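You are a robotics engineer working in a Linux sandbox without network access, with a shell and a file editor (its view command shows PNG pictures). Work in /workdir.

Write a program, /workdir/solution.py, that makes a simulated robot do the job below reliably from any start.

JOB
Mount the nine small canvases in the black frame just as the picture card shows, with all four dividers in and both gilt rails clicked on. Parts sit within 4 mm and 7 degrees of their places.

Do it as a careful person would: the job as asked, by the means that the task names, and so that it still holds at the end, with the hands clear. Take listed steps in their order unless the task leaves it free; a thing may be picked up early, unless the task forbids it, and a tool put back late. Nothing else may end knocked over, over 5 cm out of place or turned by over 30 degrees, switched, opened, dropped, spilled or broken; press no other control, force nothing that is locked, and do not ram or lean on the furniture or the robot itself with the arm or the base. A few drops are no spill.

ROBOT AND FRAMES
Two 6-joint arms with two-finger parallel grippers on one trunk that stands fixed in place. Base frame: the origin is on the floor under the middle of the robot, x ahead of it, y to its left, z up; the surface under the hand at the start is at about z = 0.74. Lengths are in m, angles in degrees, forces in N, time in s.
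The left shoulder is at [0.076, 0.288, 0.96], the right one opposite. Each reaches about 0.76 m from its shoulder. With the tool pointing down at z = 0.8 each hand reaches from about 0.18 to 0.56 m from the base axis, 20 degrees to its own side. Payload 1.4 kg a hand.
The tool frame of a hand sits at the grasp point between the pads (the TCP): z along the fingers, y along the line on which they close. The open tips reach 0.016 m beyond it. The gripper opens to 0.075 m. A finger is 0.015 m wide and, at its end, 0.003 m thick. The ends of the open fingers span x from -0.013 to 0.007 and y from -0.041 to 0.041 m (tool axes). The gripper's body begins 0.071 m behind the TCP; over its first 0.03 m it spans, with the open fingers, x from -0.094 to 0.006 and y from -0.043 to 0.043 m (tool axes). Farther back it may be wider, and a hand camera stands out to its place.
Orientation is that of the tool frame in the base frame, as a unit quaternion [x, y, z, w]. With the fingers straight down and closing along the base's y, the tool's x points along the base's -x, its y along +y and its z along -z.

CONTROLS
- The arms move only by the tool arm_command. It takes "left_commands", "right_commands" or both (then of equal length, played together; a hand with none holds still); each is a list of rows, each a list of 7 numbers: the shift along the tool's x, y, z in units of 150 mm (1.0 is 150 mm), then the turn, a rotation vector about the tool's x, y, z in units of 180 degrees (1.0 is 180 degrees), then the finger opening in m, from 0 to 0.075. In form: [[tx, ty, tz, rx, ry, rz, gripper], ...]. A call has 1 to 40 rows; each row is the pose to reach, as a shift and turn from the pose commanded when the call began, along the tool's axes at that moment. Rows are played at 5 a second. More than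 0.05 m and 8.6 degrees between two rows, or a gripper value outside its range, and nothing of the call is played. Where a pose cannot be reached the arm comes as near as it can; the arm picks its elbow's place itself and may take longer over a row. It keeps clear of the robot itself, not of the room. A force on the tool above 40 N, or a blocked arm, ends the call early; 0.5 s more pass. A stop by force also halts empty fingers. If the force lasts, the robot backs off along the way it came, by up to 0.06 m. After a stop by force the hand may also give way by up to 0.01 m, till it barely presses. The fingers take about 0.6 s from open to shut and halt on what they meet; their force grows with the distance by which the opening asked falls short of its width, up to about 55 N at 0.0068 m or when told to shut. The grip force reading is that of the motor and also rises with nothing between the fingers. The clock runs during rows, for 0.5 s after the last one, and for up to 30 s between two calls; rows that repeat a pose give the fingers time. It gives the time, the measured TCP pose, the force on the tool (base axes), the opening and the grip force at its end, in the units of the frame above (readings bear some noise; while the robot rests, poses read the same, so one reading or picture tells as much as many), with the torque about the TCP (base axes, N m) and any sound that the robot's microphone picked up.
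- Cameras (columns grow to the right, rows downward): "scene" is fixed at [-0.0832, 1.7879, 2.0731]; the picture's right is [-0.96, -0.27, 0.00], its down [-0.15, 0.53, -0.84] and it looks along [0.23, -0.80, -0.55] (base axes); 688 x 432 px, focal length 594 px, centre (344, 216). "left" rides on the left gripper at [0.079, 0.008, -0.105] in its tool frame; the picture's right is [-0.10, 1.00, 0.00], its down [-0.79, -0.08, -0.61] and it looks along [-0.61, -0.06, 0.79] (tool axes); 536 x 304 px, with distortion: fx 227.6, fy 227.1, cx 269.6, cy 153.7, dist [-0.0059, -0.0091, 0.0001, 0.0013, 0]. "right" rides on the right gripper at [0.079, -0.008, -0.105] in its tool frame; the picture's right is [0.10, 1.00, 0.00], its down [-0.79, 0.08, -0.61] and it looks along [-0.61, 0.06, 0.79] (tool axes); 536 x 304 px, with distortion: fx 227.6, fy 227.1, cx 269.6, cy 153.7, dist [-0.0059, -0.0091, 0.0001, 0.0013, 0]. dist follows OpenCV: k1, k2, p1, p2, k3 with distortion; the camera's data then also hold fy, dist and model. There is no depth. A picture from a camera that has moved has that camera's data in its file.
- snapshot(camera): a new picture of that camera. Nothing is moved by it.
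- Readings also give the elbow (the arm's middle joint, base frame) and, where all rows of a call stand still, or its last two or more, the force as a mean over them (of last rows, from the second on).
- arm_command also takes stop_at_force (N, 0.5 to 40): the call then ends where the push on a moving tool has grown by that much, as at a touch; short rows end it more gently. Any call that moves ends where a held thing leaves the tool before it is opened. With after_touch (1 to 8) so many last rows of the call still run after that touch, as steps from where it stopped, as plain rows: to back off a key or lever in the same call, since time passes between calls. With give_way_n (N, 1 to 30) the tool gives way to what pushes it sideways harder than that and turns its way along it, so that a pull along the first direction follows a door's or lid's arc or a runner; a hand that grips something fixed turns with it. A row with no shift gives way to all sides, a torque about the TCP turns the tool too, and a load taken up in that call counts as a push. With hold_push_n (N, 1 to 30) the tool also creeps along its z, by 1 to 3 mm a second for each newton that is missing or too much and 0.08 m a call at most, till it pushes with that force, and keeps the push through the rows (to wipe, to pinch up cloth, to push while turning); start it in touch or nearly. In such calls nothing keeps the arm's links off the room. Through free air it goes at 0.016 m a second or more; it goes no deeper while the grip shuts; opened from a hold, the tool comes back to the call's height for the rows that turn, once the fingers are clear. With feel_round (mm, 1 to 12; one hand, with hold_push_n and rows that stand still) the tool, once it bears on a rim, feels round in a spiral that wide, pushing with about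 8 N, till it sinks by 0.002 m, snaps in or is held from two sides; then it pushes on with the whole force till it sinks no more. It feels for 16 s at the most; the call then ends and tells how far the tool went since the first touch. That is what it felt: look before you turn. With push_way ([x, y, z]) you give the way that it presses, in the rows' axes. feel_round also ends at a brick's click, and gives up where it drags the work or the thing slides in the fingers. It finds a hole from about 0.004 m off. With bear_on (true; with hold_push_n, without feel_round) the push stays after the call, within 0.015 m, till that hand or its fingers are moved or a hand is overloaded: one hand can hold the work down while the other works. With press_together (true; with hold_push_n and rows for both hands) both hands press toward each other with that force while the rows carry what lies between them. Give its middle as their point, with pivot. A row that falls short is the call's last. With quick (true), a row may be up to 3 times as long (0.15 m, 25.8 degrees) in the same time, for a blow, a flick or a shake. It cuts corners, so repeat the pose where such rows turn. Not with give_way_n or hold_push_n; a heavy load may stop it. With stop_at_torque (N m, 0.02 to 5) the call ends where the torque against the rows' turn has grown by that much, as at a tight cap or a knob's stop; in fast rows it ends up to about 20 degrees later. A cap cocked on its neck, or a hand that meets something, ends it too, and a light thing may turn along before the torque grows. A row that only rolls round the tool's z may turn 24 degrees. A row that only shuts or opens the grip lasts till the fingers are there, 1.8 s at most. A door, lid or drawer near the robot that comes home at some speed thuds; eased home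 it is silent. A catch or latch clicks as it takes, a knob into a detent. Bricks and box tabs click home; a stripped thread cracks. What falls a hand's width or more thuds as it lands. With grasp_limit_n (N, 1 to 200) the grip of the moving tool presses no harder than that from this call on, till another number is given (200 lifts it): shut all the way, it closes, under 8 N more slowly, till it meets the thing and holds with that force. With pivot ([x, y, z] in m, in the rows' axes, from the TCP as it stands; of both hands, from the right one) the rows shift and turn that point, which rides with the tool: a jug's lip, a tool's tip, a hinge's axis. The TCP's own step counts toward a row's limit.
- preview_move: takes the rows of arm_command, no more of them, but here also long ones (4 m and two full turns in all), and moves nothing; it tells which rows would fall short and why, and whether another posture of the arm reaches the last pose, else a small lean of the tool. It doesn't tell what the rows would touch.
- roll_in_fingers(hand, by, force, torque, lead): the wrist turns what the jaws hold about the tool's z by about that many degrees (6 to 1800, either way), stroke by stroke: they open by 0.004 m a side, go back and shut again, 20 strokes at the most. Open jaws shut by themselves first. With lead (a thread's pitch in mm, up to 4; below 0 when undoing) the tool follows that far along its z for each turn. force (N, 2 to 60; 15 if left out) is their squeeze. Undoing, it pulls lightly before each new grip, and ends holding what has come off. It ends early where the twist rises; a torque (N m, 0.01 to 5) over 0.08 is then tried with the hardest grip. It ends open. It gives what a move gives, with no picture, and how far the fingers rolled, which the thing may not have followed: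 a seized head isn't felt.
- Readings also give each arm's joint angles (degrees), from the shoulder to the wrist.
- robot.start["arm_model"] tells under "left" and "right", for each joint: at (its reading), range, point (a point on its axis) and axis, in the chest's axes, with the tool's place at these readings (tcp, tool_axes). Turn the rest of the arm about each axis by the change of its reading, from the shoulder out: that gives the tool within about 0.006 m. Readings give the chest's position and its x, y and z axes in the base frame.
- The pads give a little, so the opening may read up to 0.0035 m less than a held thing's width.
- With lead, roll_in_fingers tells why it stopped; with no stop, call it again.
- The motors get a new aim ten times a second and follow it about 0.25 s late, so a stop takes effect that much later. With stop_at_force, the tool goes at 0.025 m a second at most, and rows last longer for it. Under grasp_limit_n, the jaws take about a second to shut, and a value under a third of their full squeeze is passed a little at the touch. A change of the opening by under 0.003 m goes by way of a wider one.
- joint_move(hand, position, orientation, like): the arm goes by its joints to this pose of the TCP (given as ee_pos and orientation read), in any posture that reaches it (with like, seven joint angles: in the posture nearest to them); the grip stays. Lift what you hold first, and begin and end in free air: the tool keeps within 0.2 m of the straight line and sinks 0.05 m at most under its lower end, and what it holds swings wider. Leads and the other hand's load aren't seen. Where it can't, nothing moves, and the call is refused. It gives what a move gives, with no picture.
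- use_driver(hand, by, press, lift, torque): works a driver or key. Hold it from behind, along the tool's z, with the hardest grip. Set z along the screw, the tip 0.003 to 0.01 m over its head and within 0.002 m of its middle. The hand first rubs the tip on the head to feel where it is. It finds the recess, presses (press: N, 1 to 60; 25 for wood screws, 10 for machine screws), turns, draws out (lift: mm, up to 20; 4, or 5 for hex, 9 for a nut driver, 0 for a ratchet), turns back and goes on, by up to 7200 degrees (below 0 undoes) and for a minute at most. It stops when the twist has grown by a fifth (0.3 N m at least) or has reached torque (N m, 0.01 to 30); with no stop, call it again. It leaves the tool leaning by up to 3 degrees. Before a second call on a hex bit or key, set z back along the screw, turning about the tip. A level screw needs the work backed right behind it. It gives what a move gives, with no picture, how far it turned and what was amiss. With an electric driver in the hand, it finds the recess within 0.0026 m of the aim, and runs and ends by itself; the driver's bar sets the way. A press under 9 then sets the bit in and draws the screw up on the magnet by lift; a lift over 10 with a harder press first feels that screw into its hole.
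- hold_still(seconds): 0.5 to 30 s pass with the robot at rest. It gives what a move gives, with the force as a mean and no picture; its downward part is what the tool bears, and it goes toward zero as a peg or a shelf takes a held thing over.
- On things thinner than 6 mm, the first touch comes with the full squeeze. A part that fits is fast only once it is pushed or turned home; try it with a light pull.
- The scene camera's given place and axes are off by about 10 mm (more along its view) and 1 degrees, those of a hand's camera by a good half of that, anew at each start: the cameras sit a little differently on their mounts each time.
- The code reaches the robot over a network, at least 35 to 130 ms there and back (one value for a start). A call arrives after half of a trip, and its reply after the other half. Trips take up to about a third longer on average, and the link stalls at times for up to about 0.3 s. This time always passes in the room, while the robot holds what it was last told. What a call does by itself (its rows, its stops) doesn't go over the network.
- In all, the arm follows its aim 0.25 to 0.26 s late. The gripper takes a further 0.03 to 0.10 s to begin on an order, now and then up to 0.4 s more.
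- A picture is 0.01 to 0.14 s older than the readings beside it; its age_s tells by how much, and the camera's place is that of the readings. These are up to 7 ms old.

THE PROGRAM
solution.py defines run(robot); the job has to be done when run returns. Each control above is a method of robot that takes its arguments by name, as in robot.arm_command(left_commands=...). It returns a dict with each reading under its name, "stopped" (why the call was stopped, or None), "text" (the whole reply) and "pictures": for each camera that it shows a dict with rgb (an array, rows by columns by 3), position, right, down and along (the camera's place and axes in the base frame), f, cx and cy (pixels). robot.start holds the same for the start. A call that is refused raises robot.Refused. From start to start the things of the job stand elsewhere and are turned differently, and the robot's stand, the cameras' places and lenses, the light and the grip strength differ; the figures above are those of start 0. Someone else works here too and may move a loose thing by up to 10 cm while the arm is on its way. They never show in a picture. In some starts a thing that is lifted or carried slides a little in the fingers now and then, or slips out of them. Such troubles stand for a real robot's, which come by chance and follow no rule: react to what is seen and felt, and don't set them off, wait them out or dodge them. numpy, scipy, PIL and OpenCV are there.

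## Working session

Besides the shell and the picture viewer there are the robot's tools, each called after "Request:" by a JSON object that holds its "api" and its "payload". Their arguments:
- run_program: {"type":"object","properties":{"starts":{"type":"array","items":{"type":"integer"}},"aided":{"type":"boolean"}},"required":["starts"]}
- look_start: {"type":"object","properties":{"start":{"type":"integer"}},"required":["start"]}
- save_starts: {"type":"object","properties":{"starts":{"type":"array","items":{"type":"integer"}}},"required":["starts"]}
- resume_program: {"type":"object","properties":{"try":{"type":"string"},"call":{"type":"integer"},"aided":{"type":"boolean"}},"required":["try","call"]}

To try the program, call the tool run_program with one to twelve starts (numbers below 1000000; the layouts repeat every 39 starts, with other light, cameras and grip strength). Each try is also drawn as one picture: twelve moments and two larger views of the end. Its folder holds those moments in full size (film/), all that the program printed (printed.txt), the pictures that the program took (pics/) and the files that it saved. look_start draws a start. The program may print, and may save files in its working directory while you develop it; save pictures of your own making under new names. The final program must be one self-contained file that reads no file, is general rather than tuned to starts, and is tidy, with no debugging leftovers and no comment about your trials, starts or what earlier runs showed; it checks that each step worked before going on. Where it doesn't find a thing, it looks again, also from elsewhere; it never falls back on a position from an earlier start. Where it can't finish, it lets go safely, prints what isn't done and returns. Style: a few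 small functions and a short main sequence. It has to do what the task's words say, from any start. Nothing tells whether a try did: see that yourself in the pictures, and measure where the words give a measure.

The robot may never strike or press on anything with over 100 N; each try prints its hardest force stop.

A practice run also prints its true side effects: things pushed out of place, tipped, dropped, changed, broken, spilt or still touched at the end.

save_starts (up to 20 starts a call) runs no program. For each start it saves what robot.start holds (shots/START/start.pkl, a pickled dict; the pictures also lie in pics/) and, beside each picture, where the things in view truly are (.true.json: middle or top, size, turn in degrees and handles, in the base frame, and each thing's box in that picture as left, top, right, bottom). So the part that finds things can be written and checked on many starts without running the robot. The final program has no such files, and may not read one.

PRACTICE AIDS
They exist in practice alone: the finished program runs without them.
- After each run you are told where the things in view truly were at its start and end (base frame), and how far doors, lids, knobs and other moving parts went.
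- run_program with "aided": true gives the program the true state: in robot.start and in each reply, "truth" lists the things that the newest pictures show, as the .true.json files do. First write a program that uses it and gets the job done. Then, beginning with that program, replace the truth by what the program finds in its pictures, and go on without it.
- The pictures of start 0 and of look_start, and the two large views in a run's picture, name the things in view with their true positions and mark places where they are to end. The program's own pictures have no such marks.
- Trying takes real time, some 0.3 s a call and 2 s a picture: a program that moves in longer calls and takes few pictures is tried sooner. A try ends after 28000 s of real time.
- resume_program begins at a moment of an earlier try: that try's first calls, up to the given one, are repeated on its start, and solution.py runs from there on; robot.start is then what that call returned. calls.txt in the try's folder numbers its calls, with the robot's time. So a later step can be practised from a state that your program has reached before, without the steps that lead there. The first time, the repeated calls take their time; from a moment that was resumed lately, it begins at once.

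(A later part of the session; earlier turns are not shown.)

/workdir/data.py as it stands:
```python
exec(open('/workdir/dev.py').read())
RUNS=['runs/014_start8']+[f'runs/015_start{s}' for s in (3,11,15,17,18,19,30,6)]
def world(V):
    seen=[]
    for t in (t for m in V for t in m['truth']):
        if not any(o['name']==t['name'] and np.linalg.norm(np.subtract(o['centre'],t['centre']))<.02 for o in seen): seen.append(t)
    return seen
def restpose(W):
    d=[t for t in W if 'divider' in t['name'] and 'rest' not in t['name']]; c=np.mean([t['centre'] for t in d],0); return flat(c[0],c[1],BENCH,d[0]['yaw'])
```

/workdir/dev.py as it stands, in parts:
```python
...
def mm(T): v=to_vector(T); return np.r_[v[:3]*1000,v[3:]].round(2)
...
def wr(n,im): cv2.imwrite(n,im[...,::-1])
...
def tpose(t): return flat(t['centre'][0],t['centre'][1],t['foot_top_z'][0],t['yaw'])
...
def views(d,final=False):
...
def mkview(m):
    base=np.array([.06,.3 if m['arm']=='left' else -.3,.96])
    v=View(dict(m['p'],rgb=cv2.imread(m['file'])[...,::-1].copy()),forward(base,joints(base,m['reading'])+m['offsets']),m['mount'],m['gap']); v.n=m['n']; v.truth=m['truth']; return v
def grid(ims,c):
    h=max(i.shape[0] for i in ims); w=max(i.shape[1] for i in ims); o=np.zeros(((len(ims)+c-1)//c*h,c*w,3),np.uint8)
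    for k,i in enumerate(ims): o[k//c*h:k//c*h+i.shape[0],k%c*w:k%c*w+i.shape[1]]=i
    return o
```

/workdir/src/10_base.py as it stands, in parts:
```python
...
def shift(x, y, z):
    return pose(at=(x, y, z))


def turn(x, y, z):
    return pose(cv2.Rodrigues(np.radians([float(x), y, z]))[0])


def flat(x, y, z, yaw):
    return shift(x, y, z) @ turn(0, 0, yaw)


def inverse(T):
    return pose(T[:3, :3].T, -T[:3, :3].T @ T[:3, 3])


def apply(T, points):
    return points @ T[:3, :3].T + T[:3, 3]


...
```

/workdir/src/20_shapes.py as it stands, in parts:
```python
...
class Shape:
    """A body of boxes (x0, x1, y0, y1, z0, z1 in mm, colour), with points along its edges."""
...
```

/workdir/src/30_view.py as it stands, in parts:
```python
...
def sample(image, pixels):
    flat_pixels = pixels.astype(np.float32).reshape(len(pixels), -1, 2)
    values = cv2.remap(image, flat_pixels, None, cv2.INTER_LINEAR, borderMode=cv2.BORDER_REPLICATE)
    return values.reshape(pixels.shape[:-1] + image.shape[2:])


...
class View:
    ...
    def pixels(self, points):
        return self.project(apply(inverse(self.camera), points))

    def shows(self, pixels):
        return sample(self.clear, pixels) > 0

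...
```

```bash
cd /workdir; cat > t12.py <<'E'
exec(open('/workdir/data.py').read())
import collections
COL=dict(moon=(90,35,150),cloud=(225,115,170),bird=(225,120,35),mountain=(35,80,185),sun=(225,195,40),barn=(195,35,35),lake=(20,140,145),tree=(50,155,50),field=(130,75,35))
CAN={k:Shape([(-25,25,-25,25,0,22,c)],.002) for k,c in COL.items()}
tex=collections.defaultdict(list); g=(np.arange(100)-49.5)*.0005; G=np.stack([*np.meshgrid(g,-g),np.full((100,100),.022)],-1)
for d in RUNS:
    V=views(d,True); W=world(V)
    for m in V:
        if m['tag']!='close' or m['arm']!='right': continue
        v=mkview(m); px=v.rgb[:130].reshape(-1,3); b=np.median(px[(np.ptp(px,axis=1)<.35*px.max(1))],0)
        for t in W:
            n=t['name'].split()[0]; T=tpose(t)
            if n not in CAN: continue
            uv=v.pixels(T[:3,3][None])[0]
            if not(150<uv[0]<390 and 35<uv[1]<100): continue
            Q,q=v.fit(CAN[n],T,[.008,.008,.001,.1,.1,2])
            if q>.75 and v.shows(v.pixels(apply(Q,G))).all(): tex[n].append(sample(v.rgb,v.pixels(apply(Q,G)))/b*128)
    print(d,b)
ims=[]
for n in COL:
    a=np.median(tex[n],0); print(n,len(tex[n]),np.median(a.reshape(-1,3),0),np.array([np.median(x.reshape(-1,3),0) for x in tex[n]]).std(0)); im=cv2.resize(np.clip(a*.8,0,255).astype(np.uint8),None,fx=3,fy=3,interpolation=cv2.INTER_CUBIC)
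    for k in range(0,300,30): im[k,::6]=0; im[::6,k]=0
    ims.append(im)
pickle.dump({n:np.median(tex[n],0) for n in COL},open('tex.pkl','wb'))
V=views('runs/015_start6',True); m=[m for m in V if m['tag']=='card']
cards=[]
for mm_ in m:
    v=mkview(mm_); C=flat(.765,-.031,.74,-89)@shift(0,-.0965,0)@turn(70,0,0); 
    gx,gy=np.meshgrid(np.arange(-.25,.25,.001),np.arange(.3,0,-.001)); U=v.pixels(apply(C,np.stack([gx,gy,0*gx],-1))); cards.append((sample(v.rgb,U)).astype(np.uint8))
wr('v/a.png',np.hstack([grid(ims,3),grid(cards[:3],1)]))
E
python3 t12.py
```

```text
runs/014_start8 [81. 82. 82.]
runs/015_start3 [90. 89. 93.]
runs/015_start11 [103. 105. 115.]
runs/015_start15 [147. 142. 141.]
runs/015_start17 [ 88.  98. 102.]
runs/015_start18 [ 97.  99. 101.]
runs/015_start19 [109. 108. 105.]
runs/015_start30 [128. 131. 136.]
runs/015_start6 [126. 129. 131.]
moon 1 [128.49  64.12 201.76] [0. 0. 0.]
cloud 5 [224.19 121.82 159.28] [13.45  4.74  7.68]
bird 4 [236.71 126.55  44.62] [21.63 10.62  7.88]
numpy/_core/fromnumeric.py:3860: RuntimeWarning: Mean of empty slice.
  return _methods._mean(a, axis=axis, dtype=dtype,
numpy/_core/_methods.py:144: RuntimeWarning: invalid value encountered in scalar divide
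  ret = ret.dtype.type(ret / rcount)
Traceback (most recent call last):
  File "/workdir/t12.py", line 21, in <module>
    a=np.median(tex[n],0); print(n,len(tex[n]),np.median(a.reshape(-1,3),0),np.array([np.median(x.reshape(-1,3),0) for x in tex[n]]).std(0)); im=cv2.resize(np.clip(a*.8,0,255).astype(np.uint8),None,fx=3,fy=3,interpolation=cv2.INTER_CUBIC)
                                                         ~~~~~~~~~^^^^^^
ValueError: cannot reshape array of size 1 into shape (3)
```

View /workdir/v/a.png

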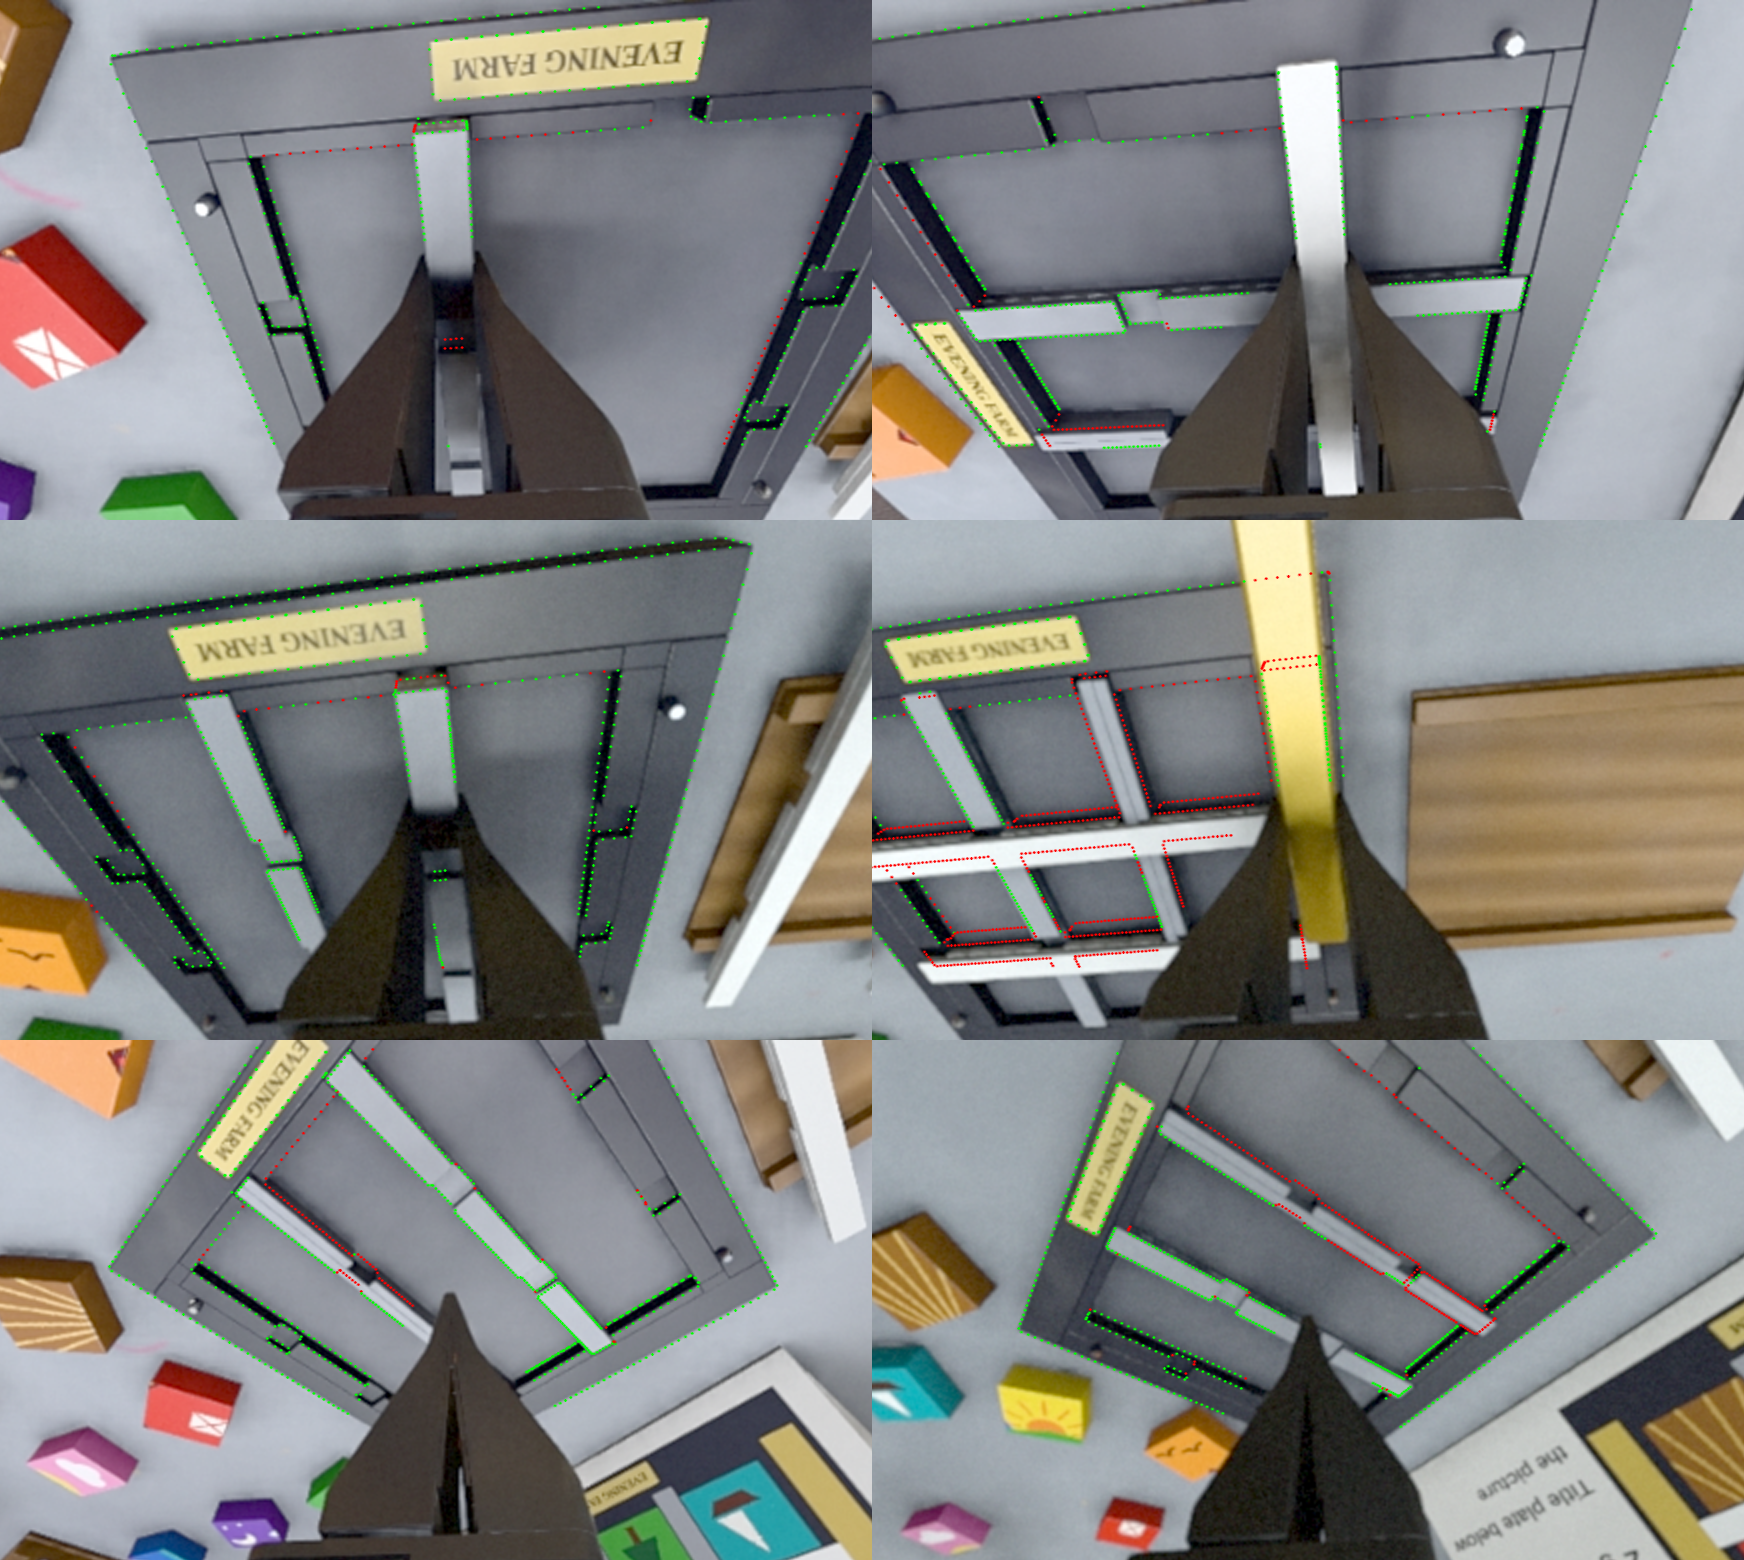

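```bash
cd /workdir; sed -i 's/if not(150<uv\[0\]<390 and 35<uv\[1\]<100): continue/if not(100<uv[0]<440 and 25<uv[1]<125): continue/; s/if q>.75 and/if q>.6 and/; s/\[.008,.008,.001,.1,.1,2\])/[.008,.008,.001,.1,.1,2],searches=(18,12,8,5,3,2))/' t12.py; python3 t12.py 2>&1 | tail -9
```

```text
moon 6 [ 94.58  50.9  146.1 ] [14.61 10.08 22.65]
cloud 10 [223.58 121.57 159.45] [13.22  4.33  7.51]
bird 7 [247.52 129.14  37.35] [19.98  9.17 17.52]
mountain 4 [ 27.08  85.68 172.51] [9.49 2.09 6.85]
sun 10 [231.7  185.1   48.34] [22.36 20.6  11.9 ]
barn 9 [208.11  42.71  34.15] [16.69 14.   17.03]
lake 5 [ 14.71 152.1  153.57] [ 9.11 15.75 16.28]
tree 8 [ 53.78 151.87  37.74] [10.15 20.93 10.55]
field 11 [126.19  78.06  40.77] [ 4.94  5.75 14.4 ]
```

View /workdir/v/a.png

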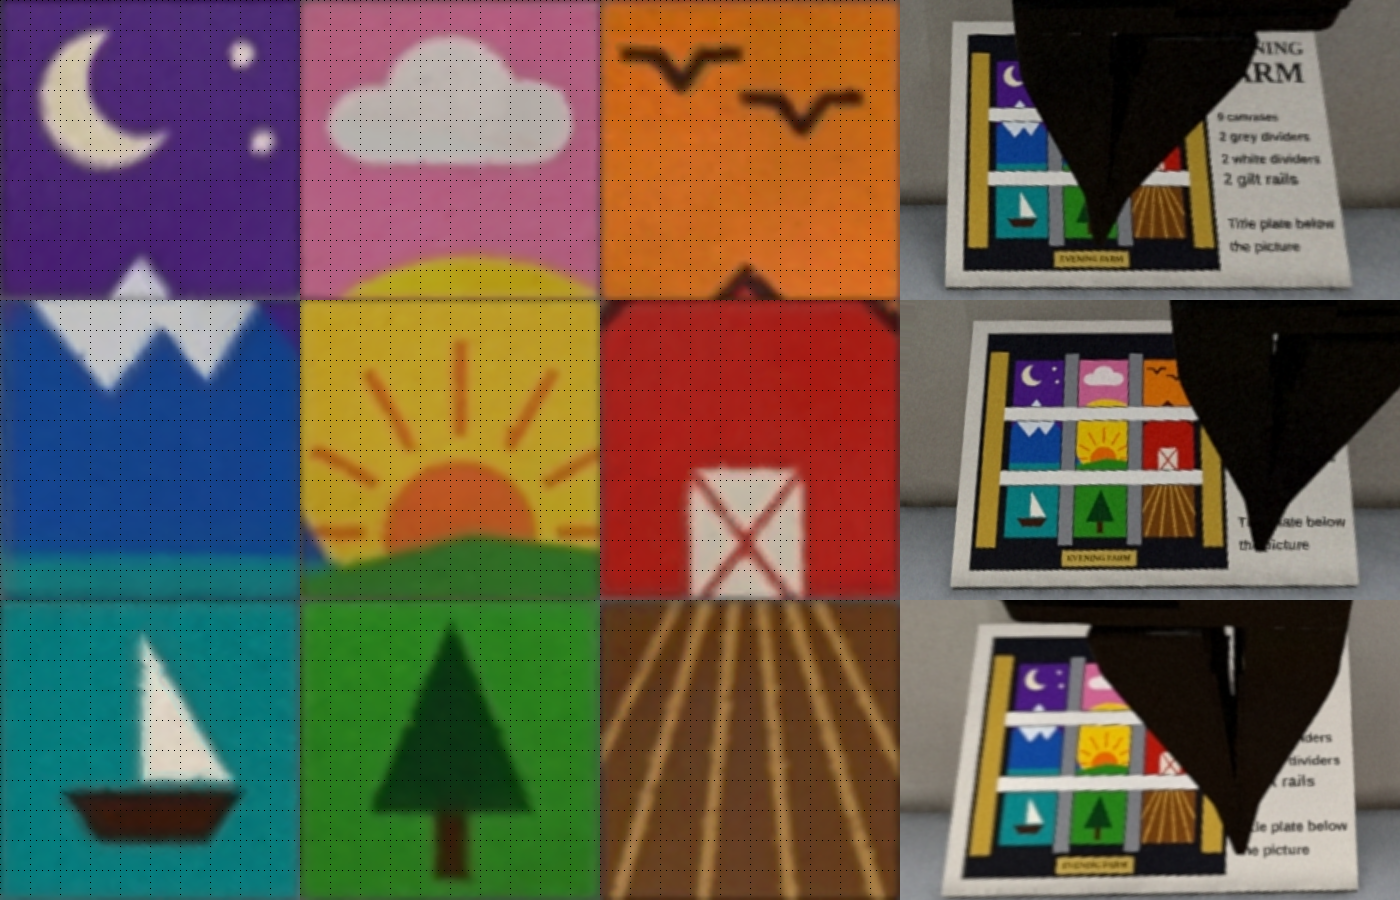

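```bash
cd /workdir; cat > t13.py <<'E'
exec(open('/workdir/data.py').read())
cards=[]
for s,c in((6,(.765,-.031,.74,-89)),(15,(.761,-.027,.74,-96))):
  V=views(f'runs/015_start{s}',True); m=[m for m in V if m['tag']=='card']
  for mm_ in (m[1],m[3]):
    v=mkview(mm_); C=flat(*c)@shift(0,-.0965,0)@turn(63.5,0,0)
    gx,gy=np.meshgrid(np.arange(-.23,.23,.0007),np.arange(.32,-.02,-.0007)); U=v.pixels(apply(C,np.stack([gx,gy,0*gx],-1))); im=np.clip(sample(v.rgb,U)*1.3,0,255).astype(np.uint8)
    for k in np.arange(-.2,.21,.05): im[::5,int((k+.23)/.0007)]=(255,0,0)
    for k in np.arange(0,.31,.05): im[int((.32-k)/.0007),::5]=(255,0,0)
    cards.append(im)
tops=[]
for d in RUNS[:4]:
    V=views(d,True); gy,gx=np.meshgrid(np.arange(.8,-.8,-.0025),np.arange(.9,0,-.0025)); acc=np.zeros(gx.shape+(3,)); best=np.full(gx.shape,9.)
    for m in V:
        if m['tag']!='survey': continue
        v=mkview(m); P=np.stack([gx,gy,0*gx+BENCH],-1); U=v.pixels(P); dd=np.linalg.norm(P-v.camera[:3,3],axis=-1); ok=v.shows(U)&(dd<best); acc[ok]=sample(v.rgb,U)[ok]; best[ok]=dd[ok]
    im=acc.astype(np.uint8); im[::40,::4]=(255,0,0); im[::4,::40]=(255,0,0); tops.append(im)
wr('v/a.png',grid([grid(cards,2),grid(tops,2)],1))
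E
python3 t13.py
```

```text
(no output)
```

View /workdir/v/a.png

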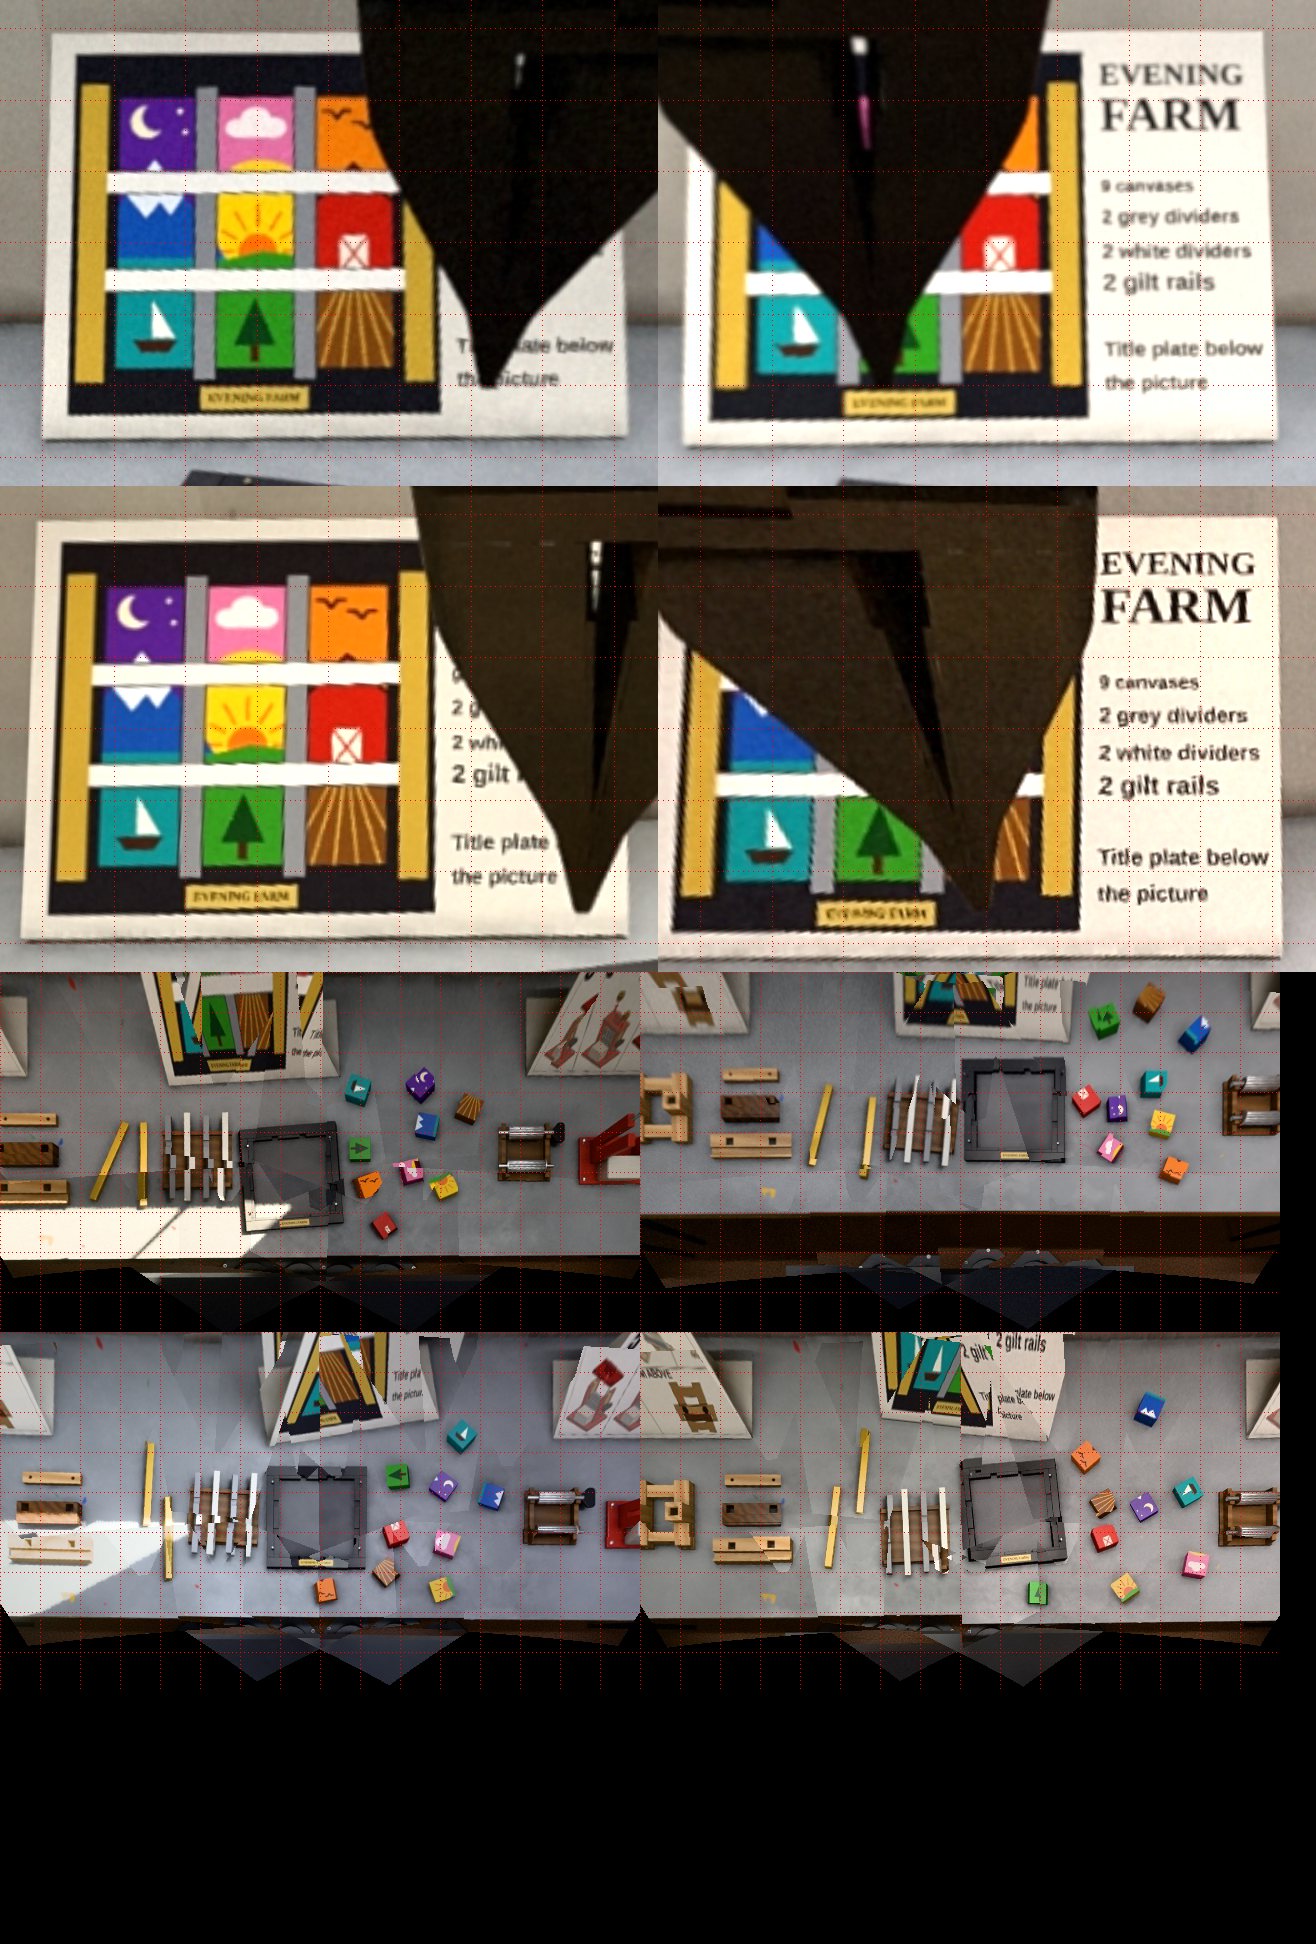

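```bash
cd /workdir; cat > t14.py <<'E'
exec(open('/workdir/data.py').read())
k=1.065
B=[(-147,273,-147,147,-1,0,(210,205,195)),(-122*k,122*k,-122*k,122*k,0,.1,(30,30,40))]
for s in(1,-1): B+=[(s*98*k,s*116*k,-100*k,100*k,.1,.2,GOLD),(-98*k,98*k,s*26*k,s*40*k,.1,.2,WHITE)]
C=Shape(B,.006)
for s,c in((6,(.765,-.031,.74,-89)),(15,(.761,-.027,.74,-96)),(18,(.706,.043,.74,-88))):
  V=views(f'runs/015_start{s}',True)
  for m in [m for m in V if m['tag']=='card']:
    v=mkview(m); T0=flat(*c); T=T0@shift(0,-.09,0)@turn(62,0,0)@shift(-.055,.15,0)
    Q,q=v.fit(C,T,[.02,.02,.02,4,4,4],searches=(16,12,8,5,3,2,2)); print(s,round(q,2),mm(inverse(T0)@Q))
E
python3 t14.py
```

```text
6 0.91 [-58.63 -20.31 140.04  60.41  -0.56  -0.11]
6 0.87 [-51.93 -19.96 140.74  59.98   0.75   1.02]
6 0.91 [-56.31 -26.44 136.87  60.22   0.56   1.51]
6 0.91 [-57.63 -25.13 139.86  60.2    4.94   3.3 ]
15 0.94 [-60.67 -29.64 136.35  61.37   2.15   1.27]
15 0.97 [-54.57 -35.94 138.71  59.91   0.46   1.09]
15 0.71 [-47.77 -55.4  137.56  60.43  -3.38  -2.29]
15 0.68 [-65.75 -25.59 118.35  60.27   0.34   0.37]
18 0.98 [-54.71 -22.42 136.92  61.1    1.77   1.04]
18 0.97 [-47.69 -27.1  139.87  59.77   0.51   0.95]
18 0.95 [-58.37 -41.21 137.56  60.27   1.23   1.21]
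18 0.75 [-58.66  -6.15 120.82  60.15   0.29   0.04]
```

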